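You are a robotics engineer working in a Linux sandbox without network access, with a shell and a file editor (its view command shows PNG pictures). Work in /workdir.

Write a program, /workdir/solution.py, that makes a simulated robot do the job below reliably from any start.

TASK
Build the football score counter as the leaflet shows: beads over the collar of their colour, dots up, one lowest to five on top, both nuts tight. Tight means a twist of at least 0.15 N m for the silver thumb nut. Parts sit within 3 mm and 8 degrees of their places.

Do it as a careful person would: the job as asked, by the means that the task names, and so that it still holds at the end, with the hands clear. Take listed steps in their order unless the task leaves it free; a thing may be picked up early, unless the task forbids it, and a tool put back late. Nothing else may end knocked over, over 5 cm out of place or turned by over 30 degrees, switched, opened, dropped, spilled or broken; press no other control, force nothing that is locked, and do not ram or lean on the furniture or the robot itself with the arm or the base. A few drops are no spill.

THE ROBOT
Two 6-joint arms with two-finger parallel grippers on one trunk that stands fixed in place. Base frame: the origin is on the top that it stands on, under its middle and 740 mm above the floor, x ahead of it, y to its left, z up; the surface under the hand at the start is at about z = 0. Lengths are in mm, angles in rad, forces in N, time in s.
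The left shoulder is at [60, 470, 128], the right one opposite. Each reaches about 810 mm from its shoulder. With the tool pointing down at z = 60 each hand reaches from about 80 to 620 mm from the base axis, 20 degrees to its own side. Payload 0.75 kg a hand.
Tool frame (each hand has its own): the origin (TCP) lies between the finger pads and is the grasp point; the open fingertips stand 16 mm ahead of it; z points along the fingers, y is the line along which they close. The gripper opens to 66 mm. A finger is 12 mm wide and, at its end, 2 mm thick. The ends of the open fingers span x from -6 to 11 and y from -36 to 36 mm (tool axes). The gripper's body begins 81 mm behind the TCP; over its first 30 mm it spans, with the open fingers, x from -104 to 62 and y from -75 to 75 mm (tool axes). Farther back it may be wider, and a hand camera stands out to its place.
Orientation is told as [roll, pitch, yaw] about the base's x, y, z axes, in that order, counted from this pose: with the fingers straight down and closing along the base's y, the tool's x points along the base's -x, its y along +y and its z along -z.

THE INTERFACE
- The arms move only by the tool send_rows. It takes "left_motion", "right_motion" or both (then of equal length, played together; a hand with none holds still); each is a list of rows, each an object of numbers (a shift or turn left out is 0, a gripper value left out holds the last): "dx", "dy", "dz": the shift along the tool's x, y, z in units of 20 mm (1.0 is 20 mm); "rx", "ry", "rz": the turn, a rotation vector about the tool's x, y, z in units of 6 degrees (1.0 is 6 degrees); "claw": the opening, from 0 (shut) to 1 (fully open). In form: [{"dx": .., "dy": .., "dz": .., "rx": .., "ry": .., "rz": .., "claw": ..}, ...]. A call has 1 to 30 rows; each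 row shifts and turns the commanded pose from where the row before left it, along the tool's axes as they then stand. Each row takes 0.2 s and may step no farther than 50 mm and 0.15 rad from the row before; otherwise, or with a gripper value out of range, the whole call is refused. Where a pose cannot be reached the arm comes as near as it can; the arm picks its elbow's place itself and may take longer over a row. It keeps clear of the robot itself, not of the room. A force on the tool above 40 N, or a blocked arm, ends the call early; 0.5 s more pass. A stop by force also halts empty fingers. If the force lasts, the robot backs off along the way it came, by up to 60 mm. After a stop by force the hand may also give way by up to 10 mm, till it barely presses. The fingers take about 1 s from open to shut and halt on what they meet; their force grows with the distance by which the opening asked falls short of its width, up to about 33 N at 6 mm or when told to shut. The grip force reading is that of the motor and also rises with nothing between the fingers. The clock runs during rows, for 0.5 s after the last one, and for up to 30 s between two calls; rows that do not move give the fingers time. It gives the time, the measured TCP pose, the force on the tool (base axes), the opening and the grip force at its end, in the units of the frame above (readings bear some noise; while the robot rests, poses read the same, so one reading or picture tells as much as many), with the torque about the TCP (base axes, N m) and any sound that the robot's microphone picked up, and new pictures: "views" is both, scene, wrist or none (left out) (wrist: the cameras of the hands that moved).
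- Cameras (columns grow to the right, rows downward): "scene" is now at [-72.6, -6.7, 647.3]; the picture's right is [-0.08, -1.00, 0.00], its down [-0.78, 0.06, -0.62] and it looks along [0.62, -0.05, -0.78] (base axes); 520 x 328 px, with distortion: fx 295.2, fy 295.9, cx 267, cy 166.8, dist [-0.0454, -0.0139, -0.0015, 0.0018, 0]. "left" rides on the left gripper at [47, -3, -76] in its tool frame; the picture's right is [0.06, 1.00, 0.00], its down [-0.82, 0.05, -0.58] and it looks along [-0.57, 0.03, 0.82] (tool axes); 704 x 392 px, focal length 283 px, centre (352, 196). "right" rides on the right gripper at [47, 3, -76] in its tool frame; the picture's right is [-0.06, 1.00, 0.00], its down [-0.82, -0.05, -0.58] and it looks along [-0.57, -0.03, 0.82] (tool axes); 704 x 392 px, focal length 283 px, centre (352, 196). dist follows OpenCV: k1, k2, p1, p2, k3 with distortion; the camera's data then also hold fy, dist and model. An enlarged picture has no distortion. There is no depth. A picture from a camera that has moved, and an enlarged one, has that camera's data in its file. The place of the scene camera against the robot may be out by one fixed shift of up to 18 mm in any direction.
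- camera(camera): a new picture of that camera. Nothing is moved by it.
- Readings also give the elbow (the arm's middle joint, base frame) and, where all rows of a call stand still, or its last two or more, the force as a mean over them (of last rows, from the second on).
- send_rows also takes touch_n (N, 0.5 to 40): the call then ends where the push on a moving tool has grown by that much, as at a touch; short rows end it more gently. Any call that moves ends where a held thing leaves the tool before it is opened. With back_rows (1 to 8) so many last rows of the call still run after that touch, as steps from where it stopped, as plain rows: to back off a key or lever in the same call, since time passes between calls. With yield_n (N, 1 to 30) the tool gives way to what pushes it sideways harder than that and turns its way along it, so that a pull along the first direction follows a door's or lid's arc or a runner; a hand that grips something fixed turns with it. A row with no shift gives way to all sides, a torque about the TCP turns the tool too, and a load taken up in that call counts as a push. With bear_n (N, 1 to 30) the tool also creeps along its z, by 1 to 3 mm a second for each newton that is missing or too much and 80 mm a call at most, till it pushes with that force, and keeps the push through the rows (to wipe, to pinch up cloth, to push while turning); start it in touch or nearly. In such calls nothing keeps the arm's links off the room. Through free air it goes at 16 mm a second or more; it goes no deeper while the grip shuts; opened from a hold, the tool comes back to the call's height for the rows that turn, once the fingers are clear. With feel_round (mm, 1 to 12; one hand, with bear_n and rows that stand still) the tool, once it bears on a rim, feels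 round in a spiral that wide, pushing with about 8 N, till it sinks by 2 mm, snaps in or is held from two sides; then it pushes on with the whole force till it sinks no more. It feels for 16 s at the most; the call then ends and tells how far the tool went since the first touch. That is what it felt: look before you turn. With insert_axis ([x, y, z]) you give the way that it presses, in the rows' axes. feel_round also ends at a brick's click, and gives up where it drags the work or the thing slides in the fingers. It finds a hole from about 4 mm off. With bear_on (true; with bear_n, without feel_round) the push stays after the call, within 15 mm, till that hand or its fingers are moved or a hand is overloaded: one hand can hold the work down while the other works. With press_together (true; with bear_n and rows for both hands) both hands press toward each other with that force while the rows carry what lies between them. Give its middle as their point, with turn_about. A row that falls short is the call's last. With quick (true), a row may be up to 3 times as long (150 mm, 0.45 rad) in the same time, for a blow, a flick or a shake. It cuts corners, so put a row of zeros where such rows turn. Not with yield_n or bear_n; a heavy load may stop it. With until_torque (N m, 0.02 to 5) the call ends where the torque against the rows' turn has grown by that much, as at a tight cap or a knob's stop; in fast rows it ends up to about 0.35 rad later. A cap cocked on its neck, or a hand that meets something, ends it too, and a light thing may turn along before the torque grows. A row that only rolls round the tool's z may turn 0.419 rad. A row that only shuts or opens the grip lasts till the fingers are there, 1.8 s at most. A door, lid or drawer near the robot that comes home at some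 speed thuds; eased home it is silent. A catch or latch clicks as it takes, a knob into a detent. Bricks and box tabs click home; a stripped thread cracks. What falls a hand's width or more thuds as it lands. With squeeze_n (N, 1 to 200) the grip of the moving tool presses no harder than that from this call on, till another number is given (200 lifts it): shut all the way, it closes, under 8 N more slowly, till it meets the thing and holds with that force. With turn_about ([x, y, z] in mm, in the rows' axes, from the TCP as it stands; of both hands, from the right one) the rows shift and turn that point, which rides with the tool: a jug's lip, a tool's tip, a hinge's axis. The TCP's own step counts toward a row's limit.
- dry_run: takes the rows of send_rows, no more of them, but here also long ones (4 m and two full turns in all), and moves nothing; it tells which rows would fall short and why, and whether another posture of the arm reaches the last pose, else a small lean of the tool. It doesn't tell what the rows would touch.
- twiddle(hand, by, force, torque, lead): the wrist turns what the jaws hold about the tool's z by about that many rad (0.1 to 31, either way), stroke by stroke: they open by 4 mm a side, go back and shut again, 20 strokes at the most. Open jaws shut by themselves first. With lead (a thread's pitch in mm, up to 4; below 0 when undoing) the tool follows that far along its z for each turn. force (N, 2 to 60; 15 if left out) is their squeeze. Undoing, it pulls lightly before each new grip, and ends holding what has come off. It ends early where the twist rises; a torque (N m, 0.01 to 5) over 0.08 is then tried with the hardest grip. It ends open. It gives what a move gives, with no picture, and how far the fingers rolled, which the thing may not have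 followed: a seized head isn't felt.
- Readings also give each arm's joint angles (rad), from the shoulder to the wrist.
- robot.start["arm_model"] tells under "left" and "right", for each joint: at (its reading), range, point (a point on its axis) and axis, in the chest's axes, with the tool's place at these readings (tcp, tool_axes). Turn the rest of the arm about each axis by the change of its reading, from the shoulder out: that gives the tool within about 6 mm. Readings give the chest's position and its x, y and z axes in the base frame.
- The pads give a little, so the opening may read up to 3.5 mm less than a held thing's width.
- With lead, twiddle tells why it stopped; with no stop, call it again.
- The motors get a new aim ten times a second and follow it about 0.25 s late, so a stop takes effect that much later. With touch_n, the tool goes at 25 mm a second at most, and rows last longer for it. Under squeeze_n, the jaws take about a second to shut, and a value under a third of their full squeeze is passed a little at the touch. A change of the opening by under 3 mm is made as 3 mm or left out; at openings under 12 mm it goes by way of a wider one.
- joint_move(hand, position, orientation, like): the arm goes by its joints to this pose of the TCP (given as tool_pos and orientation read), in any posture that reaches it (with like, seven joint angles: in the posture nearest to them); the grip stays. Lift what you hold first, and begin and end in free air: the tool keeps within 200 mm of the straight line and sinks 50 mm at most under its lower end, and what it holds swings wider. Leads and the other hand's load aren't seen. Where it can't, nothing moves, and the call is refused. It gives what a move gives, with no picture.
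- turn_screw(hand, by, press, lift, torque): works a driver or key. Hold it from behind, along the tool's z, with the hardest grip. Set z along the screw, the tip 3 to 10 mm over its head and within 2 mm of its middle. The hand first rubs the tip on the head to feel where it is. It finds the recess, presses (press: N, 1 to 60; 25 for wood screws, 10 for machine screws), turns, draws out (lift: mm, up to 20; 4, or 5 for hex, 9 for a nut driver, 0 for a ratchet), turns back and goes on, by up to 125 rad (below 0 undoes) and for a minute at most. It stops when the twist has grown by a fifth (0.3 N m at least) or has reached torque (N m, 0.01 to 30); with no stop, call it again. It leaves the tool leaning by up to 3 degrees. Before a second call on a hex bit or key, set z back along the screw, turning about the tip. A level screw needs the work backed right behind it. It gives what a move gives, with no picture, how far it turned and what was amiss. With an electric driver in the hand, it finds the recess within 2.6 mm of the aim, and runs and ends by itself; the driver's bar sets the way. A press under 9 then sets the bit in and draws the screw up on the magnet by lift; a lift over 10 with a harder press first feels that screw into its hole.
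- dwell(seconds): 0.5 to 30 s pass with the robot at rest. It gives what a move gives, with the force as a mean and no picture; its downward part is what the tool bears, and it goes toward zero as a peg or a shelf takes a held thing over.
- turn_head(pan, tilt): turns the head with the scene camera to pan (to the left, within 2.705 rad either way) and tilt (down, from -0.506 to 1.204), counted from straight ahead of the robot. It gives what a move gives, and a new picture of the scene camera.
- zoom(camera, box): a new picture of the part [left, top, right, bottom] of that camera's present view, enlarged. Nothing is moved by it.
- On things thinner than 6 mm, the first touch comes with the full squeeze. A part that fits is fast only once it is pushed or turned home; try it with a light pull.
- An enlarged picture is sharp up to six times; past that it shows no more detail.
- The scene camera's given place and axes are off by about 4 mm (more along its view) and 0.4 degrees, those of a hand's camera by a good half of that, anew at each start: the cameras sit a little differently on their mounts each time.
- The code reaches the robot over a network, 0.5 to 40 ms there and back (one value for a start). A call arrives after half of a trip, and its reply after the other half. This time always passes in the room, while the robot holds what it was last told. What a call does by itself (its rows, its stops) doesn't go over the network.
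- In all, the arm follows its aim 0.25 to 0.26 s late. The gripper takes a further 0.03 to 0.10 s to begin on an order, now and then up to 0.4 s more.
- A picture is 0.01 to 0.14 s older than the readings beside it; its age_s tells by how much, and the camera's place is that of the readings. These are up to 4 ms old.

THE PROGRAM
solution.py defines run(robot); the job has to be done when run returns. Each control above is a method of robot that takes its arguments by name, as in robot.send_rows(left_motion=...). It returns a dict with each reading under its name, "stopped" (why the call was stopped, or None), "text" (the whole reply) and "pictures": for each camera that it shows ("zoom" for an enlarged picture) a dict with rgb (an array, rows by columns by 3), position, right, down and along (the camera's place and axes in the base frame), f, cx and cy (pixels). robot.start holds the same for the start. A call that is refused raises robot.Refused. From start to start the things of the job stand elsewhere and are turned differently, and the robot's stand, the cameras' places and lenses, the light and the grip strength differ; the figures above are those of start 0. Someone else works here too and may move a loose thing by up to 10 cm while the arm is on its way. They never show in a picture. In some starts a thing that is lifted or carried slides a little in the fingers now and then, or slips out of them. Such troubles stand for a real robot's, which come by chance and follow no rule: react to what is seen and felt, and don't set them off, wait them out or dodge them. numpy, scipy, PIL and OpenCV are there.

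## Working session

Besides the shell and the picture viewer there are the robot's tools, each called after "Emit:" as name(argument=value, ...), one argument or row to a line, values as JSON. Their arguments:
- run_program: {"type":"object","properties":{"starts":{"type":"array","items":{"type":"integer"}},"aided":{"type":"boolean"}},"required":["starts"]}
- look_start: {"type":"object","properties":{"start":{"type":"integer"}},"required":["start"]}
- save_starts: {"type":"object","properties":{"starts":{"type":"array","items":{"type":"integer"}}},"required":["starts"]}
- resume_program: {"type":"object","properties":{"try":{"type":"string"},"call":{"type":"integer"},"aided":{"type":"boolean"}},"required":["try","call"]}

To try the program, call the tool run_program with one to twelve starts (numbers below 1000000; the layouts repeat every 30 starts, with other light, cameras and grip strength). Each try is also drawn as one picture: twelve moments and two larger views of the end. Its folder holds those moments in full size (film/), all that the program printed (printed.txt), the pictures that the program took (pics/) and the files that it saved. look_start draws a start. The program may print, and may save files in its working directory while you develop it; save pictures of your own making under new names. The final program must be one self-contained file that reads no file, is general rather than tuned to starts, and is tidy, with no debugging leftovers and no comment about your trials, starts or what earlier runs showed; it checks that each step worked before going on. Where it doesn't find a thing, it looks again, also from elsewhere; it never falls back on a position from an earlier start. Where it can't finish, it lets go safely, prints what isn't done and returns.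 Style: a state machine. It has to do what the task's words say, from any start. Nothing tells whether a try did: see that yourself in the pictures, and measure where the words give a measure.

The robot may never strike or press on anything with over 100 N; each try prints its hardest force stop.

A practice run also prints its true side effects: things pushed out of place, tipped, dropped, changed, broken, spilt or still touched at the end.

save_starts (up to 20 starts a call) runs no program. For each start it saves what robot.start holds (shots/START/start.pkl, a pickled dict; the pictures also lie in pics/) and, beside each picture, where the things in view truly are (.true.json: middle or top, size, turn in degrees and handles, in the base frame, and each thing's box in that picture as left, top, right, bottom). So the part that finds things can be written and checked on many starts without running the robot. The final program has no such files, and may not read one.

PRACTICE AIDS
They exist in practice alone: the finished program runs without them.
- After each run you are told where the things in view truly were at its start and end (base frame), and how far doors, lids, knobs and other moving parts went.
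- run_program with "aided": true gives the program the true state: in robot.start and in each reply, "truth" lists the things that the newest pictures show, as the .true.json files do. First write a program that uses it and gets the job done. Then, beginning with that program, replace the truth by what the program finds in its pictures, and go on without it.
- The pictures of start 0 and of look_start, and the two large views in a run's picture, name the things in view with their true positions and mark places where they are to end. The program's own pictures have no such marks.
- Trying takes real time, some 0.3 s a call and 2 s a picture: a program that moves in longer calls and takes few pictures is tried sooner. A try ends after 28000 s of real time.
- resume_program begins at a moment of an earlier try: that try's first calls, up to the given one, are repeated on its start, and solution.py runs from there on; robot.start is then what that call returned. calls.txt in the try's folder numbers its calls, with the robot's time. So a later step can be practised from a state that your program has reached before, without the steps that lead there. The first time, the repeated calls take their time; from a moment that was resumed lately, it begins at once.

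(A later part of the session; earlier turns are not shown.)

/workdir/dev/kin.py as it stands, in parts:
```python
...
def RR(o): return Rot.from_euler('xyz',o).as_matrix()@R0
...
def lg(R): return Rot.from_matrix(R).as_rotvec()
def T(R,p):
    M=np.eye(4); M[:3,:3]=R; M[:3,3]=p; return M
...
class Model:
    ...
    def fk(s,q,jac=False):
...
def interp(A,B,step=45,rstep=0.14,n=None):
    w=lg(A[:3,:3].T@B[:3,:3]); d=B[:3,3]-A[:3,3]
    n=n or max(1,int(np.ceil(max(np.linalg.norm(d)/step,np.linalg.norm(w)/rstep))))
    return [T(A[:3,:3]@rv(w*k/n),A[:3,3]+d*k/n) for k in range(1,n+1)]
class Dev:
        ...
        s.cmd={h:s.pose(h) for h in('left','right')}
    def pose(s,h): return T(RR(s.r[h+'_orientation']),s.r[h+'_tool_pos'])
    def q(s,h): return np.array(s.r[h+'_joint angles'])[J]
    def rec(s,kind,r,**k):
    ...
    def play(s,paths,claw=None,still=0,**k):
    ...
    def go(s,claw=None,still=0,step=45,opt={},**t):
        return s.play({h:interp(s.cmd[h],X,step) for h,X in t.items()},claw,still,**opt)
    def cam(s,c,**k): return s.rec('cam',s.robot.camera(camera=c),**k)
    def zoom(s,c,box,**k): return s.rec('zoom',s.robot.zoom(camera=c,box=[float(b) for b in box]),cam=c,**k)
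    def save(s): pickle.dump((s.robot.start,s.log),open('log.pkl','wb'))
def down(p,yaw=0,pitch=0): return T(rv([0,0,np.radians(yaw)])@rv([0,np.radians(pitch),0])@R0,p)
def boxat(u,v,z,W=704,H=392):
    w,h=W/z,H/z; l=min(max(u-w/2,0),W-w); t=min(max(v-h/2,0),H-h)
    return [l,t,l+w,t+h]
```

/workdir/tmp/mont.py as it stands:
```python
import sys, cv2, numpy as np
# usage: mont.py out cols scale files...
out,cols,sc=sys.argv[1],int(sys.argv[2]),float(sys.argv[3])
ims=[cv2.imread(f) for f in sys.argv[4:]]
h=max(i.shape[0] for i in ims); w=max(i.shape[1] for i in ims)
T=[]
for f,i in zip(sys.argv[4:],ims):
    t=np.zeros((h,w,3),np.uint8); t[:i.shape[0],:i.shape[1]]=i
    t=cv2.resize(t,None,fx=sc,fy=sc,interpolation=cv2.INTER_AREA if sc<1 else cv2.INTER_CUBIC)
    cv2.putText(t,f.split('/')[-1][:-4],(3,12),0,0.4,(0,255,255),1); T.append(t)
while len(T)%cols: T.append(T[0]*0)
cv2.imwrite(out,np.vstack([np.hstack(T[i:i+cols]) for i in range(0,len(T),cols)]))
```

Emit:
run_program(
  starts=[0],
)

```text
start 0: the program ran to its end; ended at 12 s after 19 calls; force stops 0; side effects: none; picture: runs/007_start0/film.png
truly, at the start (base frame, mm): score counter foot middle [305.0, 29.0, 94.0], turned -93.0 degrees; red number one bead middle [259.0, 191.0, 17.0], turned -169.0 degrees; red number two bead middle [236.0, 254.0, 17.0], turned -174.0 degrees; red number three bead middle [431.0, 325.0, 15.0], turned 11.0 degrees; red number four bead middle [478.0, 122.0, 9.0], turned -42.0 degrees; red number five bead middle [320.0, 247.0, 17.0], turned -31.0 degrees; blue number one bead middle [228.0, -228.0, 15.0], turned 44.0 degrees; blue number two bead middle [390.0, -247.0, 17.0], turned 97.0 degrees; blue number three bead middle [383.0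, -177.0, 17.0], turned 83.0 degrees; blue number four bead middle [423.0, -116.0, 17.0], turned 60.0 degrees; blue number five bead middle [314.0, -284.0, 17.0], turned -127.0 degrees; counter end bar middle [395.0, 230.0, 23.0], turned -90.0 degrees; silver thumb nut middle [405.0, 111.0, 12.0], turned 44.0 degrees; silver thumb nut middle [226.0, -287.0, 12.0], turned -26.0 degrees; red bead board middle [330.0, 230.0, 8.0], turned -90.0 degrees; blue bead board middle [330.0, -190.0, 4.0], turned -90.0 degrees
truly, at the end (base frame, mm): score counter foot middle [305.0, 29.0, 94.0], turned -93.0 degrees; red number one bead middle [259.0, 191.0, 17.0], turned -169.0 degrees; red number two bead middle [236.0, 254.0, 17.0], turned -174.0 degrees; red number three bead middle [431.0, 325.0, 15.0], turned 11.0 degrees; red number four bead middle [478.0, 122.0, 9.0], turned -42.0 degrees; red number five bead middle [320.0, 247.0, 17.0], turned -31.0 degrees; blue number one bead middle [228.0, -228.0, 15.0], turned 44.0 degrees; blue number two bead middle [390.0, -247.0, 17.0], turned 97.0 degrees; blue number three bead middle [383.0, -177.0, 17.0], turned 83.0 degrees; blue number four bead middle [423.0, -116.0, 17.0], turned 60.0 degrees; blue number five bead middle [314.0, -284.0, 17.0], turned -127.0 degrees; counter end bar middle [395.0, 230.0, 23.0], turned -90.0 degrees; silver thumb nut middle [405.0, 111.0, 12.0], turned 44.0 degrees; silver thumb nut middle [226.0, -287.0, 12.0], turned -26.0 degrees; red bead board middle [330.0, 230.0, 8.0], turned -90.0 degrees; blue bead board middle [330.0, -190.0, 4.0], turned -90.0 degrees
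```

```bash
cd /workdir; R=$(ls -d runs/* | tail -1); cat $R/printed.txt; python3 tmp/mont.py tmp/m.png 2 1 $(ls $R/pics/*.png | grep -v 000_ | tail -n +2 | grep -v -e 005_ -e 008_ -e 010_ )
```

```text
(no output)
```

View /workdir/tmp/m.png

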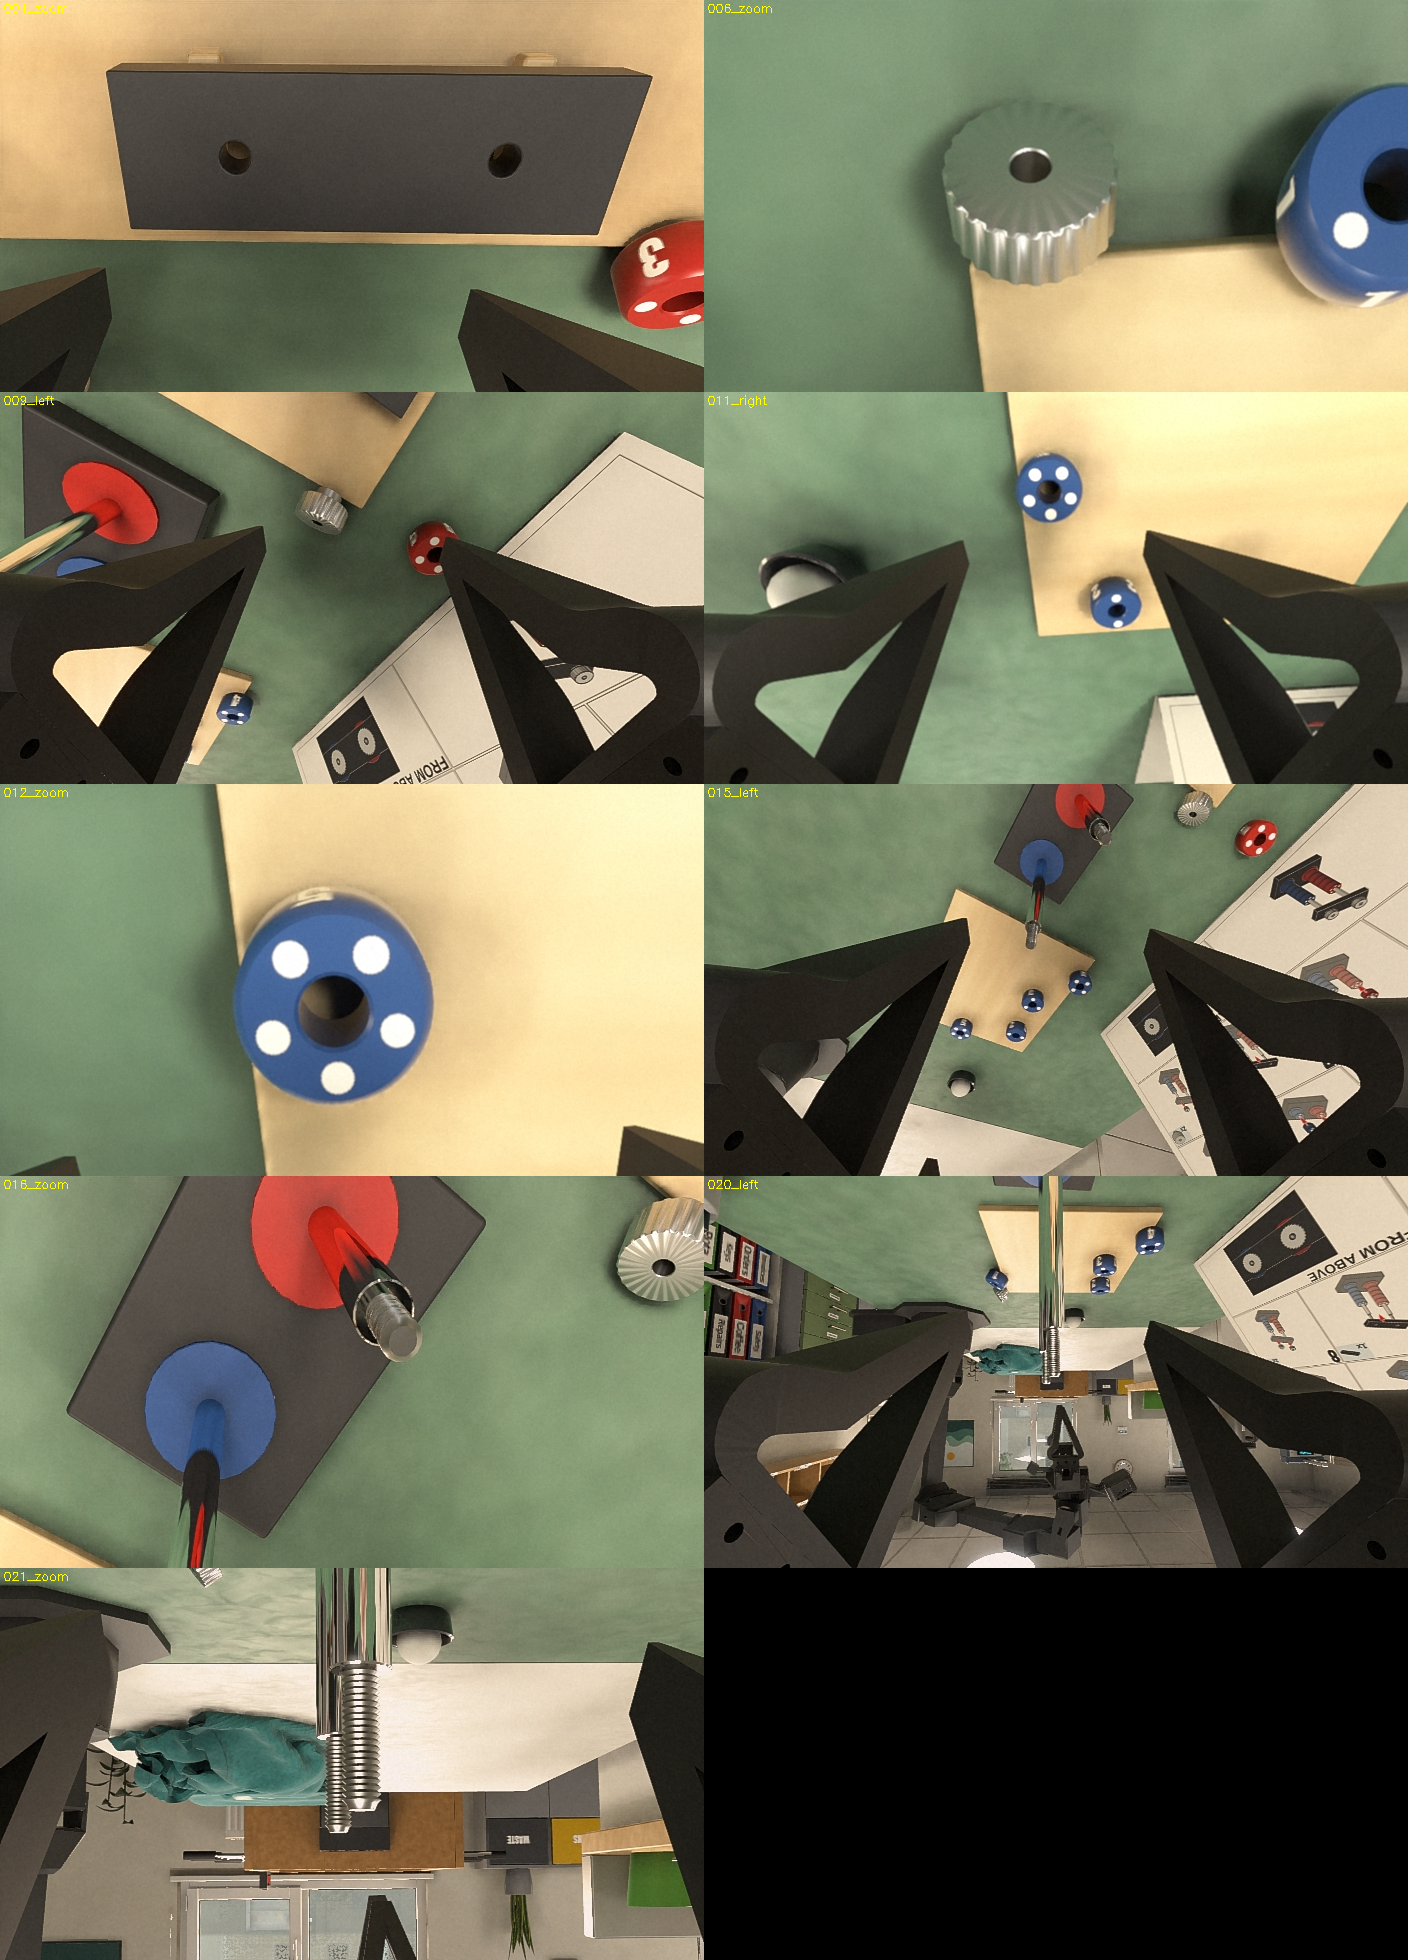

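```bash
cd /workdir
cat > solution.py <<'E'
import sys; sys.path.insert(0,'/workdir/dev')
from kin import *
def run(robot):
    t0=time.time(); print(t0)
    d=Dev(robot); rng=np.random.default_rng(1)
    foot=[t for t in robot.start['truth'] if 'foot' in t['name']][0]; c=np.array(foot['centre']); c[2]=0
    park={'left':down([230,330,260]),'right':down([230,-330,260])}
    d.go(**park,still=1)
    p=d.cam('scene')['pictures']['scene']; v=c+[0,0,94]-p['position']
    u=p['cx']+p['f']*(v@p['right'])/(v@p['along']); w=p['cy']+p['f']*(v@p['down'])/(v@p['along'])
    d.zoom('scene',boxat(u,w,3.6,520,328),tag='scene')
    for h,sg in(('left',1),('right',-1)):
        for yaw,pit,off,z in[(0,0,0,240),(0,0,40,240),(0,-20,40,260),(0,15,0,260),(-45,0,20,240),(-90,0,20,240),(-90,-20,40,270),(-135,0,10,300),(-180,0,10,240),(-90,15,0,260),(-45,0,20,330),(45,0,20,240),(0,0,20,240)]:
            X=down(c+[0,0,z],yaw*sg,pit); X[:3,3]+=off*X[:3,0]*[1,1,0]
            d.go(**{h:X},still=1); d.cam(h,tag='big')
        X0=down(c+[0,0,240],-45*sg); X0[:3,3]+=15*X0[:3,0]
        for off in[(20,0,0),(-20,0,0),(0,20,0),(0,-20,0),(0,0,20),(0,0,-10)]:
            X=X0.copy(); X[:3,3]+=off
            d.play({h:interp(d.cmd[h],X)+[X,X0]},still=1); d.zoom(h,boxat(352,80,2.2),tag='back')
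        if h=='left':
            X=X0.copy()
            for s in[(0,0,-1)]*6+[(1,0,0)]*7+[(0,1,0)]*9:
                X=X.copy(); X[:3,3]+=s
                d.play({h:[X]}); d.zoom(h,boxat(352,80,2.2),tag='step')
        d.go(**{h:park[h]})
    d.save(); print(time.time()-t0)
E
```

```text
(no output)
```

Emit:
run_program(
  starts=[0,2,7,12],
  aided=true,
)

```text
start 0: the program ran to its end; ended at 92 s after 125 calls; force stops 0; side effects: none; picture: runs/008_start0/film.png
truly, at the start (base frame, mm): score counter foot middle [305.0, 29.0, 94.0], turned -93.0 degrees; red number one bead middle [259.0, 191.0, 17.0], turned -169.0 degrees; red number two bead middle [236.0, 254.0, 17.0], turned -174.0 degrees; red number three bead middle [431.0, 325.0, 15.0], turned 11.0 degrees; red number four bead middle [478.0, 122.0, 9.0], turned -42.0 degrees; red number five bead middle [320.0, 247.0, 17.0], turned -31.0 degrees; blue number one bead middle [228.0, -228.0, 15.0], turned 44.0 degrees; blue number two bead middle [390.0, -247.0, 17.0], turned 97.0 degrees; blue number three bead middle [383.0, -177.0, 17.0], turned 83.0 degrees; blue number four bead middle [423.0, -116.0, 17.0], turned 60.0 degrees; blue number five bead middle [314.0, -284.0, 17.0], turned -127.0 degrees; counter end bar middle [395.0, 230.0, 23.0], turned -90.0 degrees; silver thumb nut middle [405.0, 111.0, 12.0], turned 44.0 degrees; silver thumb nut middle [226.0, -287.0, 12.0], turned -26.0 degrees; red bead board middle [330.0, 230.0, 8.0], turned -90.0 degrees; blue bead board middle [330.0, -190.0, 4.0], turned -90.0 degrees
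truly, at the end (base frame, mm): score counter foot middle [305.0, 29.0, 94.0], turned -93.0 degrees; red number one bead middle [259.0, 191.0, 17.0], turned -169.0 degrees; red number two bead middle [236.0, 254.0, 17.0], turned -174.0 degrees; red number three bead middle [431.0, 325.0, 15.0], turned 11.0 degrees; red number four bead middle [478.0, 122.0, 9.0], turned -42.0 degrees; red number five bead middle [320.0, 247.0, 17.0], turned -31.0 degrees; blue number one bead middle [228.0, -228.0, 15.0], turned 44.0 degrees; blue number two bead middle [390.0, -247.0, 17.0], turned 97.0 degrees; blue number three bead middle [383.0, -177.0, 17.0], turned 83.0 degrees; blue number four bead middle [423.0, -116.0, 17.0], turned 60.0 degrees; blue number five bead middle [314.0, -284.0, 17.0], turned -127.0 degrees; counter end bar middle [395.0, 230.0, 23.0], turned -90.0 degrees; silver thumb nut middle [405.0, 111.0, 12.0], turned 44.0 degrees; silver thumb nut middle [226.0, -287.0, 12.0], turned -26.0 degrees; red bead board middle [330.0, 230.0, 8.0], turned -90.0 degrees; red-striped towel middle [396.0, 471.0, 20.0], its own corners [[491.0, 548.0, 2.0], [424.0, 463.0, 1.0], [333.0, 393.0, 1.0], [349.0, 580.0, 1.0]], 24% lying open
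1798292654.4843647
197.6762306690216

start 2: the program ran to its end; ended at 91 s after 125 calls; force stops 0; side effects: none; picture: runs/008_start2/film.png
truly, at the start (base frame, mm): score counter foot middle [302.0, 8.0, 94.0], turned -21.0 degrees; red number one bead middle [286.0, 156.0, 17.0], turned 135.0 degrees; red number two bead middle [255.0, 312.0, 17.0], turned -80.0 degrees; red number three bead middle [335.0, 230.0, 17.0], turned -90.0 degrees; red number four bead middle [335.0, 300.0, 17.0], turned -90.0 degrees; red number five bead middle [270.0, 230.0, 17.0], turned -90.0 degrees; blue number one bead middle [434.0, -180.0, 14.0], turned 102.0 degrees; blue number two bead middle [431.0, -117.0, 15.0], turned 44.0 degrees; blue number three bead middle [306.0, -91.0, 17.0], turned -141.0 degrees; blue number four bead middle [354.0, -171.0, 17.0], turned 135.0 degrees; blue number five bead middle [277.0, -201.0, 17.0], turned 164.0 degrees; counter end bar middle [440.0, 314.0, 14.0], turned -158.0 degrees; silver thumb nut middle [448.0, 131.0, 10.0], turned -60.0 degrees; silver thumb nut middle [294.0, -284.0, 18.0], turned 82.0 degrees; blue bead board middle [330.0, -190.0, 4.0], turned -90.0 degrees; red bead board middle [330.0, 230.0, 8.0], turned -90.0 degrees
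truly, at the end (base frame, mm): score counter foot middle [302.0, 8.0, 94.0], turned -21.0 degrees; red number one bead middle [286.0, 156.0, 17.0], turned 135.0 degrees; red number two bead middle [255.0, 312.0, 17.0], turned -80.0 degrees; red number three bead middle [335.0, 230.0, 17.0], turned -90.0 degrees; red number four bead middle [335.0, 300.0, 17.0], turned -90.0 degrees; red number five bead middle [270.0, 230.0, 17.0], turned -90.0 degrees; blue number one bead middle [434.0, -180.0, 14.0], turned 102.0 degrees; blue number two bead middle [431.0, -117.0, 15.0], turned 44.0 degrees; blue number three bead middle [306.0, -91.0, 17.0], turned -141.0 degrees; blue number four bead middle [354.0, -171.0, 17.0], turned 135.0 degrees; blue number five bead middle [277.0, -201.0, 17.0], turned 164.0 degrees; counter end bar middle [440.0, 314.0, 14.0], turned -158.0 degrees; silver thumb nut middle [448.0, 131.0, 10.0], turned -60.0 degrees; silver thumb nut middle [294.0, -284.0, 18.0], turned 82.0 degrees; red bead board middle [330.0, 230.0, 8.0], turned -90.0 degrees; red-striped towel middle [396.0, 471.0, 20.0], its own corners [[491.0, 548.0, 2.0], [424.0, 463.0, 1.0], [333.0, 393.0, 1.0], [349.0, 580.0, 1.0]], 24% lying open
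1798292653.074655
191.69518733024597

start 7: the program ran to its end; ended at 88 s after 125 calls; force stops 0; side effects: none; picture: runs/008_start7/film.png
truly, at the start (base frame, mm): score counter foot middle [265.0, -33.0, 94.0], turned 130.0 degrees; red number one bead middle [263.0, 139.0, 17.0], turned 167.0 degrees; red number two bead middle [264.0, 270.0, 17.0], turned 129.0 degrees; red number three bead middle [339.0, 101.0, 17.0], turned -42.0 degrees; red number four bead middle [341.0, 279.0, 17.0], turned 28.0 degrees; red number five bead middle [278.0, 212.0, 17.0], turned -33.0 degrees; blue number one bead middle [286.0, -273.0, 17.0], turned 0.0 degrees; blue number two bead middle [407.0, -329.0, 17.0], turned 69.0 degrees; blue number three bead middle [395.0, -139.0, 17.0], turned 169.0 degrees; blue number four bead middle [382.0, -245.0, 17.0], turned -154.0 degrees; blue number five bead middle [313.0, -200.0, 17.0], turned 22.0 degrees; counter end bar middle [437.0, 259.0, 14.0], turned 174.0 degrees; silver thumb nut middle [435.0, 169.0, 12.0], turned -18.0 degrees; silver thumb nut middle [293.0, -323.0, 18.0], turned 68.0 degrees; red bead board middle [330.0, 180.0, 8.0], turned -90.0 degrees; blue bead board middle [329.0, -246.0, 4.0], turned -85.0 degrees
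truly, at the end (base frame, mm): score counter foot middle [265.0, -34.0, 94.0], turned 129.0 degrees; red number one bead middle [263.0, 139.0, 17.0], turned 167.0 degrees; red number two bead middle [264.0, 270.0, 17.0], turned 129.0 degrees; red number three bead middle [339.0, 101.0, 17.0], turned -42.0 degrees; red number four bead middle [341.0, 279.0, 17.0], turned 28.0 degrees; red number five bead middle [278.0, 212.0, 17.0], turned -33.0 degrees; blue number one bead middle [286.0, -273.0, 17.0], turned 0.0 degrees; blue number two bead middle [407.0, -329.0, 17.0], turned 69.0 degrees; blue number three bead middle [395.0, -139.0, 17.0], turned 169.0 degrees; blue number four bead middle [382.0, -245.0, 17.0], turned -154.0 degrees; blue number five bead middle [313.0, -200.0, 17.0], turned 22.0 degrees; counter end bar middle [437.0, 259.0, 14.0], turned 174.0 degrees; silver thumb nut middle [435.0, 169.0, 12.0], turned -18.0 degrees; silver thumb nut middle [293.0, -323.0, 18.0], turned 68.0 degrees; score counter leaflet middle [603.0, -109.0, 133.0], turned -85.0 degrees; blue bead board middle [329.0, -246.0, 4.0], turned -85.0 degrees
1798292652.6951246
191.13387537002563

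start 12: the program ran to its end; ended at 93 s after 125 calls; force stops 0; side effects: none; picture: runs/008_start12/film.png
truly, at the start (base frame, mm): score counter foot middle [233.0, -37.0, 94.0], turned 82.0 degrees; red number one bead middle [128.0, 122.0, 14.0], turned 95.0 degrees; red number two bead middle [219.0, 224.0, 17.0], turned -84.0 degrees; red number three bead middle [393.0, 230.0, 9.0], turned -50.0 degrees; red number four bead middle [312.0, 81.0, 17.0], turned 20.0 degrees; red number five bead middle [243.0, 289.0, 17.0], turned -82.0 degrees; blue number one bead middle [213.0, -233.0, 17.0], turned 84.0 degrees; blue number two bead middle [127.0, -333.0, 13.0], turned -41.0 degrees; blue number three bead middle [177.0, -142.0, 17.0], turned 111.0 degrees; blue number four bead middle [247.0, -358.0, 14.0], turned -151.0 degrees; blue number five bead middle [319.0, -234.0, 17.0], turned -115.0 degrees; counter end bar middle [295.0, 180.0, 23.0], turned -90.0 degrees; silver thumb nut middle [380.0, 146.0, 10.0], turned 52.0 degrees; silver thumb nut middle [320.0, -300.0, 18.0], turned 92.0 degrees; red bead board middle [230.0, 180.0, 8.0], turned -90.0 degrees; blue bead board middle [233.0, -240.0, 4.0], turned -89.0 degrees
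truly, at the end (base frame, mm): score counter foot middle [233.0, -37.0, 94.0], turned 82.0 degrees; red number one bead middle [128.0, 122.0, 14.0], turned 95.0 degrees; red number two bead middle [219.0, 224.0, 17.0], turned -84.0 degrees; red number three bead middle [393.0, 230.0, 9.0], turned -50.0 degrees; red number four bead middle [312.0, 81.0, 17.0], turned 20.0 degrees; red number five bead middle [243.0, 289.0, 17.0], turned -82.0 degrees; blue number one bead middle [213.0, -233.0, 17.0], turned 84.0 degrees; blue number two bead middle [127.0, -333.0, 13.0], turned -41.0 degrees; blue number three bead middle [177.0, -142.0, 17.0], turned 111.0 degrees; blue number four bead middle [247.0, -358.0, 14.0], turned -151.0 degrees; blue number five bead middle [319.0, -234.0, 17.0], turned -115.0 degrees; counter end bar middle [295.0, 180.0, 23.0], turned -90.0 degrees; silver thumb nut middle [380.0, 146.0, 10.0], turned 52.0 degrees; silver thumb nut middle [320.0, -300.0, 18.0], turned 92.0 degrees; table football ball middle [357.0, -430.0, 22.0], turned 114.0 degrees; blue bead board middle [233.0, -240.0, 4.0], turned -89.0 degrees
1798292652.77272
191.93975806236267
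```

```bash
cd /workdir; for R in $(ls -d runs/* | tail -4); do echo $R; cat $R/printed.txt; done
```

```text
runs/008_start0
1798292654.4843647
197.6762306690216
runs/008_start12
1798292652.77272
191.93975806236267
runs/008_start2
1798292653.074655
191.69518733024597
runs/008_start7
1798292652.6951246
191.13387537002563
```

```bash
cd /workdir; R=runs/008_start7; python3 - <<'E'
import pickle,sys,numpy as np
sys.path.insert(0,'dev')
from kin import *
st,log=pickle.load(open('runs/008_start7/log.pkl','rb'))
M={h:Model(st,h) for h in('left','right')}
er=[]
for e in log:
    r=e['r']
    if e['kind']=='rows':
        for h in M:
            q=np.array(r[h+'_joint angles'])[J]; X=M[h].fk(q); Y=T(RR(r[h+'_orientation']),r[h+'_tool_pos'])
            er.append(np.r_[X[:3,3]-Y[:3,3],np.degrees(lg(X[:3,:3]@Y[:3,:3].T))])
            d=np.linalg.norm(e['cmd'][h][:3,3]-Y[:3,3]); a=np.degrees(np.linalg.norm(lg(e['cmd'][h][:3,:3]@Y[:3,:3].T)))
            if d>9 or a>3: print(e['n'],h,round(d,1),round(a,1),q,r['stopped'],r['text'][:150].replace('\n','|'))
print(np.round(np.std(er,0),2),np.round(np.mean(er,0),2))
E
ls $R/pics/*.png | sed -n '4,12p' | xargs echo; python3 tmp/mont.py tmp/m.png 3 0.75 $(ls $R/pics/*.png | sed -n '5,7p;9,11p;13,16p;19p;52p')
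```

```text
4 left 25.8 0.5 [ 1.171  0.803  0.248 -0.005  2.086  1.166] None time_s: 4.6|left_tool_pos: [262.9, -7.5, 243.0]|left_orientation: [-0.004, -0.007, -0.002]|left_wrist_force: [0.9, -1.9, 1.1]|left_torque: [0.25, 0.16
6 left 31.2 2.3 [ 1.246  0.634  0.642 -0.007  1.908  1.243] None time_s: 5.7|left_tool_pos: [222.3, -7.3, 222.6]|left_orientation: [0.04, 0.007, 0.0]|left_wrist_force: [1.2, -3.3, -2.6]|left_torque: [0.23, 0.14, -0.
8 left 29.7 6.2 [ 1.337  0.559  0.717 -0.25   1.824  1.265] None time_s: 6.8|left_tool_pos: [223.3, -8.5, 243.8]|left_orientation: [0.024, -0.243, -0.005]|left_wrist_force: [5.6, -20.3, 8.7]|left_torque: [0.21, 0.16
10 left 38.2 13.9 [1.197 0.735 0.307 0.033 2.084 1.218] None time_s: 8.0|left_tool_pos: [239.5, -4.6, 262.1]|left_orientation: [-0.023, 0.021, 0.005]|left_wrist_force: [-0.6, 2.4, 1.1]|left_torque: [-0.26, -0.17
12 left 38.1 12.5 [ 1.302  0.468  0.946 -0.216  1.693  0.49 ] None time_s: 9.9|left_tool_pos: [231.7, 8.0, 220.9]|left_orientation: [0.171, -0.135, -0.792]|left_wrist_force: [4.9, -17.9, 6.1]|left_torque: [0.25, 0.19,
14 left 37.7 12.6 [ 1.274  0.452  0.963 -0.218  1.676 -0.325] None time_s: 11.8|left_tool_pos: [244.1, 13.4, 223.0]|left_orientation: [0.22, 0.018, -1.568]|left_wrist_force: [1.7, -9.7, 1.2]|left_torque: [-0.05, 0.02,
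16 left 41.1 12.7 [ 1.22   0.134  1.361 -0.089  1.264 -0.377] None time_s: 13.1|left_tool_pos: [238.1, 32.0, 255.3]|left_orientation: [0.232, -0.319, -1.644]|left_wrist_force: [4.4, -13.1, 5.4]|left_torque: [0.28, 0.0
18 left 45.3 13.2 [ 1.292  0.691  0.258 -0.25   2.096 -1.196] None time_s: 15.2|left_tool_pos: [238.1, 4.0, 301.8]|left_orientation: [0.178, 0.147, -2.337]|left_wrist_force: [0.0, 3.0, -1.0]|left_torque: [-0.23, -0.05
20 left 36.8 12.7 [ 1.269  0.579  0.747 -0.222  1.768 -1.918] None time_s: 17.1|left_tool_pos: [253.7, -7.5, 224.1]|left_orientation: [-0.025, 0.22, -3.14]|left_wrist_force: [6.9, -21.0, 8.6]|left_torque: [0.26, 0.04,
22 left 36.5 38.3 [ 1.314  0.81   0.248 -0.367  2.129 -1.082] None time_s: 19.2|left_tool_pos: [246.7, -3.3, 249.4]|left_orientation: [0.14, 0.284, -2.187]|left_wrist_force: [-0.3, 5.5, 0.1]|left_torque: [-0.27, -0.03
24 left 47.2 37.9 [ 1.244  0.586  0.435 -0.115  2.051 -0.25 ] None time_s: 21.2|left_tool_pos: [234.8, 17.1, 303.9]|left_orientation: [0.114, -0.047, -1.438]|left_wrist_force: [4.3, -14.5, 8.2]|left_torque: [0.12, -0.
26 left 51.2 37.9 [ 1.269  0.504  0.894 -0.098  1.672  1.389] None time_s: 24.3|left_tool_pos: [228.9, -8.2, 215.1]|left_orientation: [-0.052, -0.108, 0.138]|left_wrist_force: [2.4, -4.8, -0.9]|left_torque: [-0.14, 0.
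28 left 48.9 37.5 [ 1.257  0.454  0.984 -0.096  1.641  0.602] None time_s: 26.2|left_tool_pos: [231.7, 5.2, 212.6]|left_orientation: [0.044, -0.108, -0.646]|left_wrist_force: [5.3, -16.9, 4.2]|left_torque: [0.17, 0.1,
30 left 41.7 37.8 [ 1.223  0.463  0.97  -0.094  1.642 -0.223] None time_s: 28.5|left_tool_pos: [247.1, 8.7, 213.2]|left_orientation: [0.106, -0.047, -1.438]|left_wrist_force: [6.2, -16.8, 5.2]|left_torque: [0.19, 0.12
32 left 38.0 37.9 [ 1.229  0.426  0.984 -0.096  1.635 -0.216] None time_s: 29.9|left_tool_pos: [243.2, 11.6, 227.3]|left_orientation: [0.114, -0.075, -1.438]|left_wrist_force: [-5.8, 13.4, -7.2]|left_torque: [-0.27, -
34 left 38.6 38.0 [ 1.223  0.422  0.984 -0.094  1.637 -0.223] None time_s: 31.2|left_tool_pos: [245.6, 13.3, 228.1]|left_orientation: [0.114, -0.075, -1.44]|left_wrist_force: [-4.3, 15.1, -7.6]|left_torque: [-0.25, -0
36 left 42.4 37.8 [ 1.227  0.457  0.977 -0.098  1.641 -0.218] None time_s: 32.5|left_tool_pos: [245.5, 9.4, 213.4]|left_orientation: [0.108, -0.045, -1.437]|left_wrist_force: [6.3, -18.4, 6.3]|left_torque: [0.31, 0.09
38 left 39.1 37.8 [ 1.227  0.456  0.963 -0.098  1.649 -0.222] None time_s: 33.8|left_tool_pos: [246.1, 9.1, 218.4]|left_orientation: [0.11, -0.05, -1.438]|left_wrist_force: [4.7, -15.9, 6.5]|left_torque: [0.26, 0.08, 
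40 left 42.6 37.9 [ 1.225  0.456  0.979 -0.098  1.641 -0.222] None time_s: 35.1|left_tool_pos: [245.8, 10.0, 213.7]|left_orientation: [0.108, -0.046, -1.44]|left_wrist_force: [0.0, 2.5, -6.2]|left_torque: [-0.27, -0.1
42 left 41.5 38.0 [ 1.225  0.456  0.977 -0.098  1.641 -0.222] None time_s: 35.8|left_tool_pos: [245.9, 9.8, 214.2]|left_orientation: [0.11, -0.046, -1.44]|left_wrist_force: [2.3, -9.0, 2.3]|left_torque: [0.15, 0.04, 0
44 left 40.8 38.0 [ 1.225  0.454  0.977 -0.098  1.641 -0.222] None time_s: 36.6|left_tool_pos: [246.0, 9.8, 214.3]|left_orientation: [0.11, -0.047, -1.44]|left_wrist_force: [4.4, -12.9, 3.4]|left_torque: [0.31, 0.06, 
46 left 40.1 38.0 [ 1.225  0.454  0.977 -0.098  1.639 -0.222] None time_s: 37.3|left_tool_pos: [246.0, 9.7, 214.4]|left_orientation: [0.11, -0.047, -1.44]|left_wrist_force: [3.4, -7.9, 2.8]|left_torque: [0.29, 0.04, 0
48 left 39.0 38.0 [ 1.225  0.454  0.979 -0.098  1.637 -0.222] None time_s: 38.0|left_tool_pos: [246.3, 9.2, 214.7]|left_orientation: [0.11, -0.05, -1.44]|left_wrist_force: [3.6, -10.4, 4.7]|left_torque: [0.3, 0.06, 0.
50 left 38.4 37.9 [ 1.225  0.454  0.981 -0.098  1.634 -0.222] None time_s: 38.7|left_tool_pos: [246.5, 9.0, 214.4]|left_orientation: [0.11, -0.053, -1.439]|left_wrist_force: [3.6, -9.3, 3.1]|left_torque: [0.24, 0.05, 
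52 left 39.3 37.9 [ 1.225  0.454  0.991 -0.098  1.623 -0.222] None time_s: 39.4|left_tool_pos: [246.6, 8.7, 211.3]|left_orientation: [0.11, -0.053, -1.439]|left_wrist_force: [5.2, -14.0, 5.6]|left_torque: [0.32, 0.08,
54 left 39.4 37.9 [ 1.223  0.454  0.991 -0.098  1.623 -0.222] None time_s: 40.2|left_tool_pos: [247.2, 8.9, 211.5]|left_orientation: [0.11, -0.053, -1.438]|left_wrist_force: [2.6, -6.9, 1.3]|left_torque: [0.1, 0.0, 0.
56 left 39.5 37.9 [ 1.222  0.452  0.991 -0.098  1.623 -0.222] None time_s: 40.9|left_tool_pos: [247.9, 9.1, 211.7]|left_orientation: [0.11, -0.053, -1.438]|left_wrist_force: [-1.8, 3.7, -4.7]|left_torque: [-0.05, -0.0
58 left 37.7 37.9 [ 1.222  0.452  0.984 -0.098  1.625 -0.222] None time_s: 41.6|left_tool_pos: [248.4, 8.2, 213.8]|left_orientation: [0.112, -0.058, -1.438]|left_wrist_force: [-2.9, 7.0, -6.8]|left_torque: [-0.26, -0.
60 left 36.6 37.8 [ 1.222  0.454  0.974 -0.098  1.628 -0.222] None time_s: 42.3|left_tool_pos: [248.4, 8.0, 216.3]|left_orientation: [0.113, -0.063, -1.436]|left_wrist_force: [-4.2, 9.4, -6.8]|left_torque: [-0.22, -0.
62 left 34.8 37.9 [ 1.22   0.454  0.965 -0.098  1.634 -0.223] None time_s: 43.0|left_tool_pos: [249.7, 7.6, 219.3]|left_orientation: [0.114, -0.068, -1.437]|left_wrist_force: [-4.4, 10.5, -6.6]|left_torque: [-0.28, -0
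64 left 34.9 37.9 [ 1.22   0.454  0.963 -0.098  1.634 -0.223] None time_s: 43.8|left_tool_pos: [249.8, 7.5, 219.5]|left_orientation: [0.114, -0.068, -1.437]|left_wrist_force: [-4.4, 9.6, -5.6]|left_torque: [-0.12, -0.
66 left 33.4 37.8 [ 1.218  0.454  0.953 -0.098  1.639 -0.225] None time_s: 44.5|left_tool_pos: [250.4, 7.1, 222.7]|left_orientation: [0.115, -0.073, -1.436]|left_wrist_force: [-4.9, 15.0, -7.6]|left_torque: [-0.25, -0
68 left 32.5 37.8 [ 1.216  0.454  0.953 -0.098  1.639 -0.227] None time_s: 45.2|left_tool_pos: [251.5, 7.5, 223.0]|left_orientation: [0.115, -0.073, -1.436]|left_wrist_force: [-6.4, 13.9, -6.3]|left_torque: [-0.23, -0
70 left 31.8 37.8 [ 1.215  0.454  0.953 -0.096  1.639 -0.23 ] None time_s: 45.9|left_tool_pos: [252.7, 8.1, 222.8]|left_orientation: [0.115, -0.073, -1.436]|left_wrist_force: [-0.7, 0.3, 2.3]|left_torque: [0.16, 0.02,
72 left 31.0 37.8 [ 1.213  0.454  0.953 -0.096  1.639 -0.232] None time_s: 46.6|left_tool_pos: [253.2, 8.3, 222.7]|left_orientation: [0.115, -0.073, -1.436]|left_wrist_force: [0.0, -0.8, 1.6]|left_torque: [0.0, -0.08,
74 left 30.9 37.8 [ 1.211  0.454  0.956 -0.096  1.639 -0.234] None time_s: 47.4|left_tool_pos: [253.9, 9.0, 221.8]|left_orientation: [0.115, -0.07, -1.436]|left_wrist_force: [2.0, -7.5, 5.9]|left_torque: [0.26, 0.04, 
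76 left 31.1 37.8 [ 1.21   0.454  0.96  -0.096  1.637 -0.236] None time_s: 48.1|left_tool_pos: [254.7, 9.7, 220.3]|left_orientation: [0.113, -0.066, -1.437]|left_wrist_force: [2.6, -8.1, 5.9]|left_torque: [0.26, 0.06,
78 left 31.4 37.8 [ 1.208  0.454  0.965 -0.096  1.635 -0.236] None time_s: 48.8|left_tool_pos: [254.6, 10.2, 218.8]|left_orientation: [0.114, -0.063, -1.436]|left_wrist_force: [2.9, -9.8, 5.9]|left_torque: [0.3, 0.07,
80 left 31.1 37.8 [ 1.206  0.454  0.967 -0.096  1.635 -0.237] None time_s: 49.5|left_tool_pos: [255.4, 10.8, 218.4]|left_orientation: [0.114, -0.063, -1.436]|left_wrist_force: [3.8, -10.8, 5.9]|left_torque: [0.29, 0.0
82 left 30.6 37.8 [ 1.204  0.454  0.969 -0.096  1.632 -0.239] None time_s: 50.2|left_tool_pos: [256.2, 10.9, 217.6]|left_orientation: [0.112, -0.063, -1.436]|left_wrist_force: [3.6, -10.4, 6.3]|left_torque: [0.3, 0.04
84 left 32.8 37.8 [ 1.204  0.454  0.983 -0.096  1.625 -0.239] None time_s: 50.9|left_tool_pos: [256.1, 11.9, 213.8]|left_orientation: [0.112, -0.056, -1.436]|left_wrist_force: [4.5, -12.8, 5.9]|left_torque: [0.28, 0.0
86 left 207.7 37.8 [ 0.403  0.091  1.395  0.012  1.532 -0.246] None time_s: 53.1|left_tool_pos: [436.1, 306.7, 248.7]|left_orientation: [0.018, -0.124, -0.649]|left_wrist_force: [-6.5, 3.3, -6.9]|left_torque: [-0.09, -
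87 left 208.4 37.7 [ 0.398  0.091  1.389  0.014  1.534 -0.246] None time_s: 55.2|left_tool_pos: [437.0, 307.9, 250.2]|left_orientation: [0.017, -0.128, -0.646]|left_wrist_force: [-6.0, 2.6, -5.1]|left_torque: [-0.04, -
89 left 208.5 37.7 [ 0.398  0.091  1.389  0.014  1.534 -0.246] None time_s: 56.1|left_tool_pos: [437.1, 307.9, 250.4]|left_orientation: [0.017, -0.128, -0.646]|left_wrist_force: [-6.3, 2.2, -4.7]|left_torque: [-0.03, -
89 right 13.3 1.8 [ 1.21   0.436  0.96  -0.003  1.777  1.206] None time_s: 56.1|left_tool_pos: [437.1, 307.9, 250.4]|left_orientation: [0.017, -0.128, -0.646]|left_wrist_force: [-6.3, 2.2, -4.7]|left_torque: [-0.03, -
91 left 208.6 37.7 [ 0.398  0.091  1.389  0.014  1.536 -0.246] None time_s: 57.4|left_tool_pos: [437.2, 307.9, 250.7]|left_orientation: [0.017, -0.128, -0.646]|left_wrist_force: [-4.7, 2.6, -5.1]|left_torque: [-0.04, -
91 right 14.9 2.8 [ 1.335  0.367  1.042 -0.314  1.684  1.283] None time_s: 57.4|left_tool_pos: [437.2, 307.9, 250.7]|left_orientation: [0.017, -0.128, -0.646]|left_wrist_force: [-4.7, 2.6, -5.1]|left_torque: [-0.04, -
93 left 208.9 37.5 [ 0.398  0.091  1.388  0.014  1.536 -0.246] None time_s: 59.1|left_tool_pos: [437.6, 308.2, 250.9]|left_orientation: [0.018, -0.127, -0.644]|left_wrist_force: [-5.2, 1.4, -3.4]|left_torque: [-0.01, -
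95 left 209.0 37.6 [ 0.398  0.091  1.388  0.016  1.536 -0.246] None time_s: 61.0|left_tool_pos: [437.7, 308.2, 251.1]|left_orientation: [0.017, -0.129, -0.644]|left_wrist_force: [-3.5, 1.3, -2.4]|left_torque: [-0.03, -
95 right 16.1 2.9 [1.134 0.429 0.983 0.028 1.772 0.358] None time_s: 61.0|left_tool_pos: [437.7, 308.2, 251.1]|left_orientation: [0.017, -0.129, -0.644]|left_wrist_force: [-3.5, 1.3, -2.4]|left_torque: [-0.03, -
97 left 209.1 37.6 [ 0.398  0.091  1.386  0.016  1.536 -0.246] None time_s: 63.0|left_tool_pos: [437.8, 308.2, 251.3]|left_orientation: [0.017, -0.129, -0.644]|left_wrist_force: [-3.4, 1.0, -1.5]|left_torque: [-0.04, -
97 right 16.1 2.6 [ 1.108  0.426  0.99   0.019  1.768 -0.459] None time_s: 63.0|left_tool_pos: [437.8, 308.2, 251.3]|left_orientation: [0.017, -0.129, -0.644]|left_wrist_force: [-3.4, 1.0, -1.5]|left_torque: [-0.04, -
99 left 209.1 37.6 [ 0.398  0.091  1.386  0.016  1.536 -0.246] None time_s: 64.3|left_tool_pos: [437.8, 308.1, 251.4]|left_orientation: [0.017, -0.129, -0.644]|left_wrist_force: [-3.0, 1.2, -1.8]|left_torque: [-0.02, -
99 right 13.6 2.7 [ 1.009  0.143  1.328  0.201  1.419 -0.562] None time_s: 64.3|left_tool_pos: [437.8, 308.1, 251.4]|left_orientation: [0.017, -0.129, -0.644]|left_wrist_force: [-3.0, 1.2, -1.8]|left_torque: [-0.02, -
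101 left 209.1 37.6 [ 0.398  0.091  1.386  0.016  1.536 -0.246] None time_s: 66.4|left_tool_pos: [437.8, 308.1, 251.6]|left_orientation: [0.017, -0.129, -0.644]|left_wrist_force: [-2.6, 0.3, -2.0]|left_torque: [-0.01, -
103 left 209.1 37.6 [ 0.398  0.091  1.384  0.016  1.536 -0.246] None time_s: 68.3|left_tool_pos: [437.8, 308.1, 251.7]|left_orientation: [0.017, -0.129, -0.644]|left_wrist_force: [-2.9, 0.3, -1.7]|left_torque: [0.0, -0.
103 right 19.3 2.8 [ 1.105  0.55   0.792  0.019  1.841 -2.026] None time_s: 68.3|left_tool_pos: [437.8, 308.1, 251.7]|left_orientation: [0.017, -0.129, -0.644]|left_wrist_force: [-2.9, 0.3, -1.7]|left_torque: [0.0, -0.
105 left 209.2 37.6 [ 0.398  0.093  1.384  0.016  1.538 -0.246] None time_s: 70.6|left_tool_pos: [437.9, 308.1, 251.7]|left_orientation: [0.016, -0.129, -0.644]|left_wrist_force: [-1.5, 0.6, -0.7]|left_torque: [-0.03, -
105 right 9.4 30.8 [ 1.164  0.721  0.387 -0.119  2.176 -1.   ] None time_s: 70.6|left_tool_pos: [437.9, 308.1, 251.7]|left_orientation: [0.016, -0.129, -0.644]|left_wrist_force: [-1.5, 0.6, -0.7]|left_torque: [-0.03, -
107 left 209.2 37.6 [ 0.398  0.093  1.384  0.016  1.538 -0.246] None time_s: 72.0|left_tool_pos: [437.9, 308.1, 251.8]|left_orientation: [0.016, -0.129, -0.644]|left_wrist_force: [-1.8, 0.5, -0.3]|left_torque: [0.0, -0.
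107 right 60.2 49.7 [ 1.1    0.677  0.384  0.045  2.194 -0.52 ] None time_s: 72.0|left_tool_pos: [437.9, 308.1, 251.8]|left_orientation: [0.016, -0.129, -0.644]|left_wrist_force: [-1.8, 0.5, -0.3]|left_torque: [0.0, -0.
109 left 209.2 37.6 [ 0.398  0.093  1.384  0.016  1.538 -0.246] None time_s: 75.1|left_tool_pos: [437.9, 308.1, 251.8]|left_orientation: [0.016, -0.129, -0.644]|left_wrist_force: [-2.0, 0.3, 0.0]|left_torque: [0.01, -0.
109 right 57.4 49.2 [1.157 0.494 1.012 0.045 1.744 1.096] None time_s: 75.1|left_tool_pos: [437.9, 308.1, 251.8]|left_orientation: [0.016, -0.129, -0.644]|left_wrist_force: [-2.0, 0.3, 0.0]|left_torque: [0.01, -0.
111 left 209.2 37.6 [ 0.398  0.093  1.384  0.016  1.538 -0.246] None time_s: 77.0|left_tool_pos: [437.9, 308.1, 251.8]|left_orientation: [0.016, -0.129, -0.644]|left_wrist_force: [-0.8, 0.9, -0.7]|left_torque: [0.02, -0
111 right 55.9 48.8 [1.138 0.456 1.073 0.042 1.724 0.297] None time_s: 77.0|left_tool_pos: [437.9, 308.1, 251.8]|left_orientation: [0.016, -0.129, -0.644]|left_wrist_force: [-0.8, 0.9, -0.7]|left_torque: [0.02, -0
113 left 209.2 37.6 [ 0.398  0.093  1.384  0.016  1.538 -0.246] None time_s: 79.3|left_tool_pos: [437.9, 308.1, 251.8]|left_orientation: [0.016, -0.129, -0.644]|left_wrist_force: [-1.4, 1.1, -0.6]|left_torque: [-0.01, -
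113 right 55.8 49.4 [ 1.108  0.482  1.033  0.038  1.737 -0.527] None time_s: 79.3|left_tool_pos: [437.9, 308.1, 251.8]|left_orientation: [0.016, -0.129, -0.644]|left_wrist_force: [-1.4, 1.1, -0.6]|left_torque: [-0.01, -
115 left 209.2 37.6 [ 0.398  0.093  1.384  0.016  1.538 -0.246] None time_s: 80.6|left_tool_pos: [437.9, 308.1, 251.8]|left_orientation: [0.016, -0.129, -0.644]|left_wrist_force: [-0.7, 0.3, -0.8]|left_torque: [0.01, -0
115 right 40.2 49.0 [ 1.108  0.435  1.052  0.037  1.726 -0.525] None time_s: 80.6|left_tool_pos: [437.9, 308.1, 251.8]|left_orientation: [0.016, -0.129, -0.644]|left_wrist_force: [-0.7, 0.3, -0.8]|left_torque: [0.01, -0
117 left 209.2 37.6 [ 0.398  0.093  1.384  0.016  1.538 -0.246] None time_s: 82.0|left_tool_pos: [437.9, 308.1, 251.8]|left_orientation: [0.016, -0.129, -0.644]|left_wrist_force: [-0.7, 0.8, -1.0]|left_torque: [0.01, -0
117 right 44.8 49.0 [ 1.112  0.456  1.038  0.038  1.735 -0.522] None time_s: 82.0|left_tool_pos: [437.9, 308.1, 251.8]|left_orientation: [0.016, -0.129, -0.644]|left_wrist_force: [-0.7, 0.8, -1.0]|left_torque: [0.01, -0
119 left 209.2 37.6 [ 0.398  0.093  1.384  0.016  1.538 -0.246] None time_s: 83.3|left_tool_pos: [437.9, 308.1, 251.8]|left_orientation: [0.016, -0.129, -0.644]|left_wrist_force: [-0.6, -0.8, 0.0]|left_torque: [-0.01, -
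119 right 47.9 49.2 [ 1.107  0.456  1.047  0.037  1.728 -0.529] None time_s: 83.3|left_tool_pos: [437.9, 308.1, 251.8]|left_orientation: [0.016, -0.129, -0.644]|left_wrist_force: [-0.6, -0.8, 0.0]|left_torque: [-0.01, -
121 left 209.3 37.6 [ 0.398  0.093  1.384  0.016  1.538 -0.246] None time_s: 84.6|left_tool_pos: [438.0, 308.1, 251.8]|left_orientation: [0.016, -0.129, -0.644]|left_wrist_force: [-0.5, -0.7, 0.0]|left_torque: [-0.04, -
121 right 46.4 49.2 [ 1.108  0.461  1.035  0.037  1.735 -0.527] None time_s: 84.6|left_tool_pos: [438.0, 308.1, 251.8]|left_orientation: [0.016, -0.129, -0.644]|left_wrist_force: [-0.5, -0.7, 0.0]|left_torque: [-0.04, -
123 left 209.3 37.6 [ 0.398  0.093  1.384  0.016  1.538 -0.246] None time_s: 85.9|left_tool_pos: [438.0, 308.1, 251.8]|left_orientation: [0.016, -0.129, -0.644]|left_wrist_force: [-0.4, 0.8, 0.1]|left_torque: [-0.01, -0
123 right 49.5 49.3 [ 1.108  0.461  1.045  0.037  1.73  -0.527] None time_s: 85.9|left_tool_pos: [438.0, 308.1, 251.8]|left_orientation: [0.016, -0.129, -0.644]|left_wrist_force: [-0.4, 0.8, 0.1]|left_torque: [-0.01, -0
125 left 209.3 37.6 [ 0.398  0.093  1.384  0.016  1.538 -0.246] None time_s: 87.8|left_tool_pos: [438.0, 308.1, 251.7]|left_orientation: [0.016, -0.129, -0.644]|left_wrist_force: [-0.4, -0.6, 0.6]|left_torque: [-0.04, -
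125 right 245.4 49.8 [ 0.494  0.405  1.049 -0.002  1.773 -0.372] None time_s: 87.8|left_tool_pos: [438.0, 308.1, 251.7]|left_orientation: [0.016, -0.129, -0.644]|left_wrist_force: [-0.4, -0.6, 0.6]|left_torque: [-0.04, -
[0.32 0.24 0.35 0.06 0.06 0.06] [ 0.13  0.03 -0.1   0.01 -0.02 -0.  ]
runs/008_start7/pics/002_scene.png runs/008_start7/pics/003_zoom.png runs/008_start7/pics/005_left.png runs/008_start7/pics/007_left.png runs/008_start7/pics/009_left.png runs/008_start7/pics/012_left.png runs/008_start7/pics/014_left.png runs/008_start7/pics/016_left.png runs/008_start7/pics/019_left.png
```

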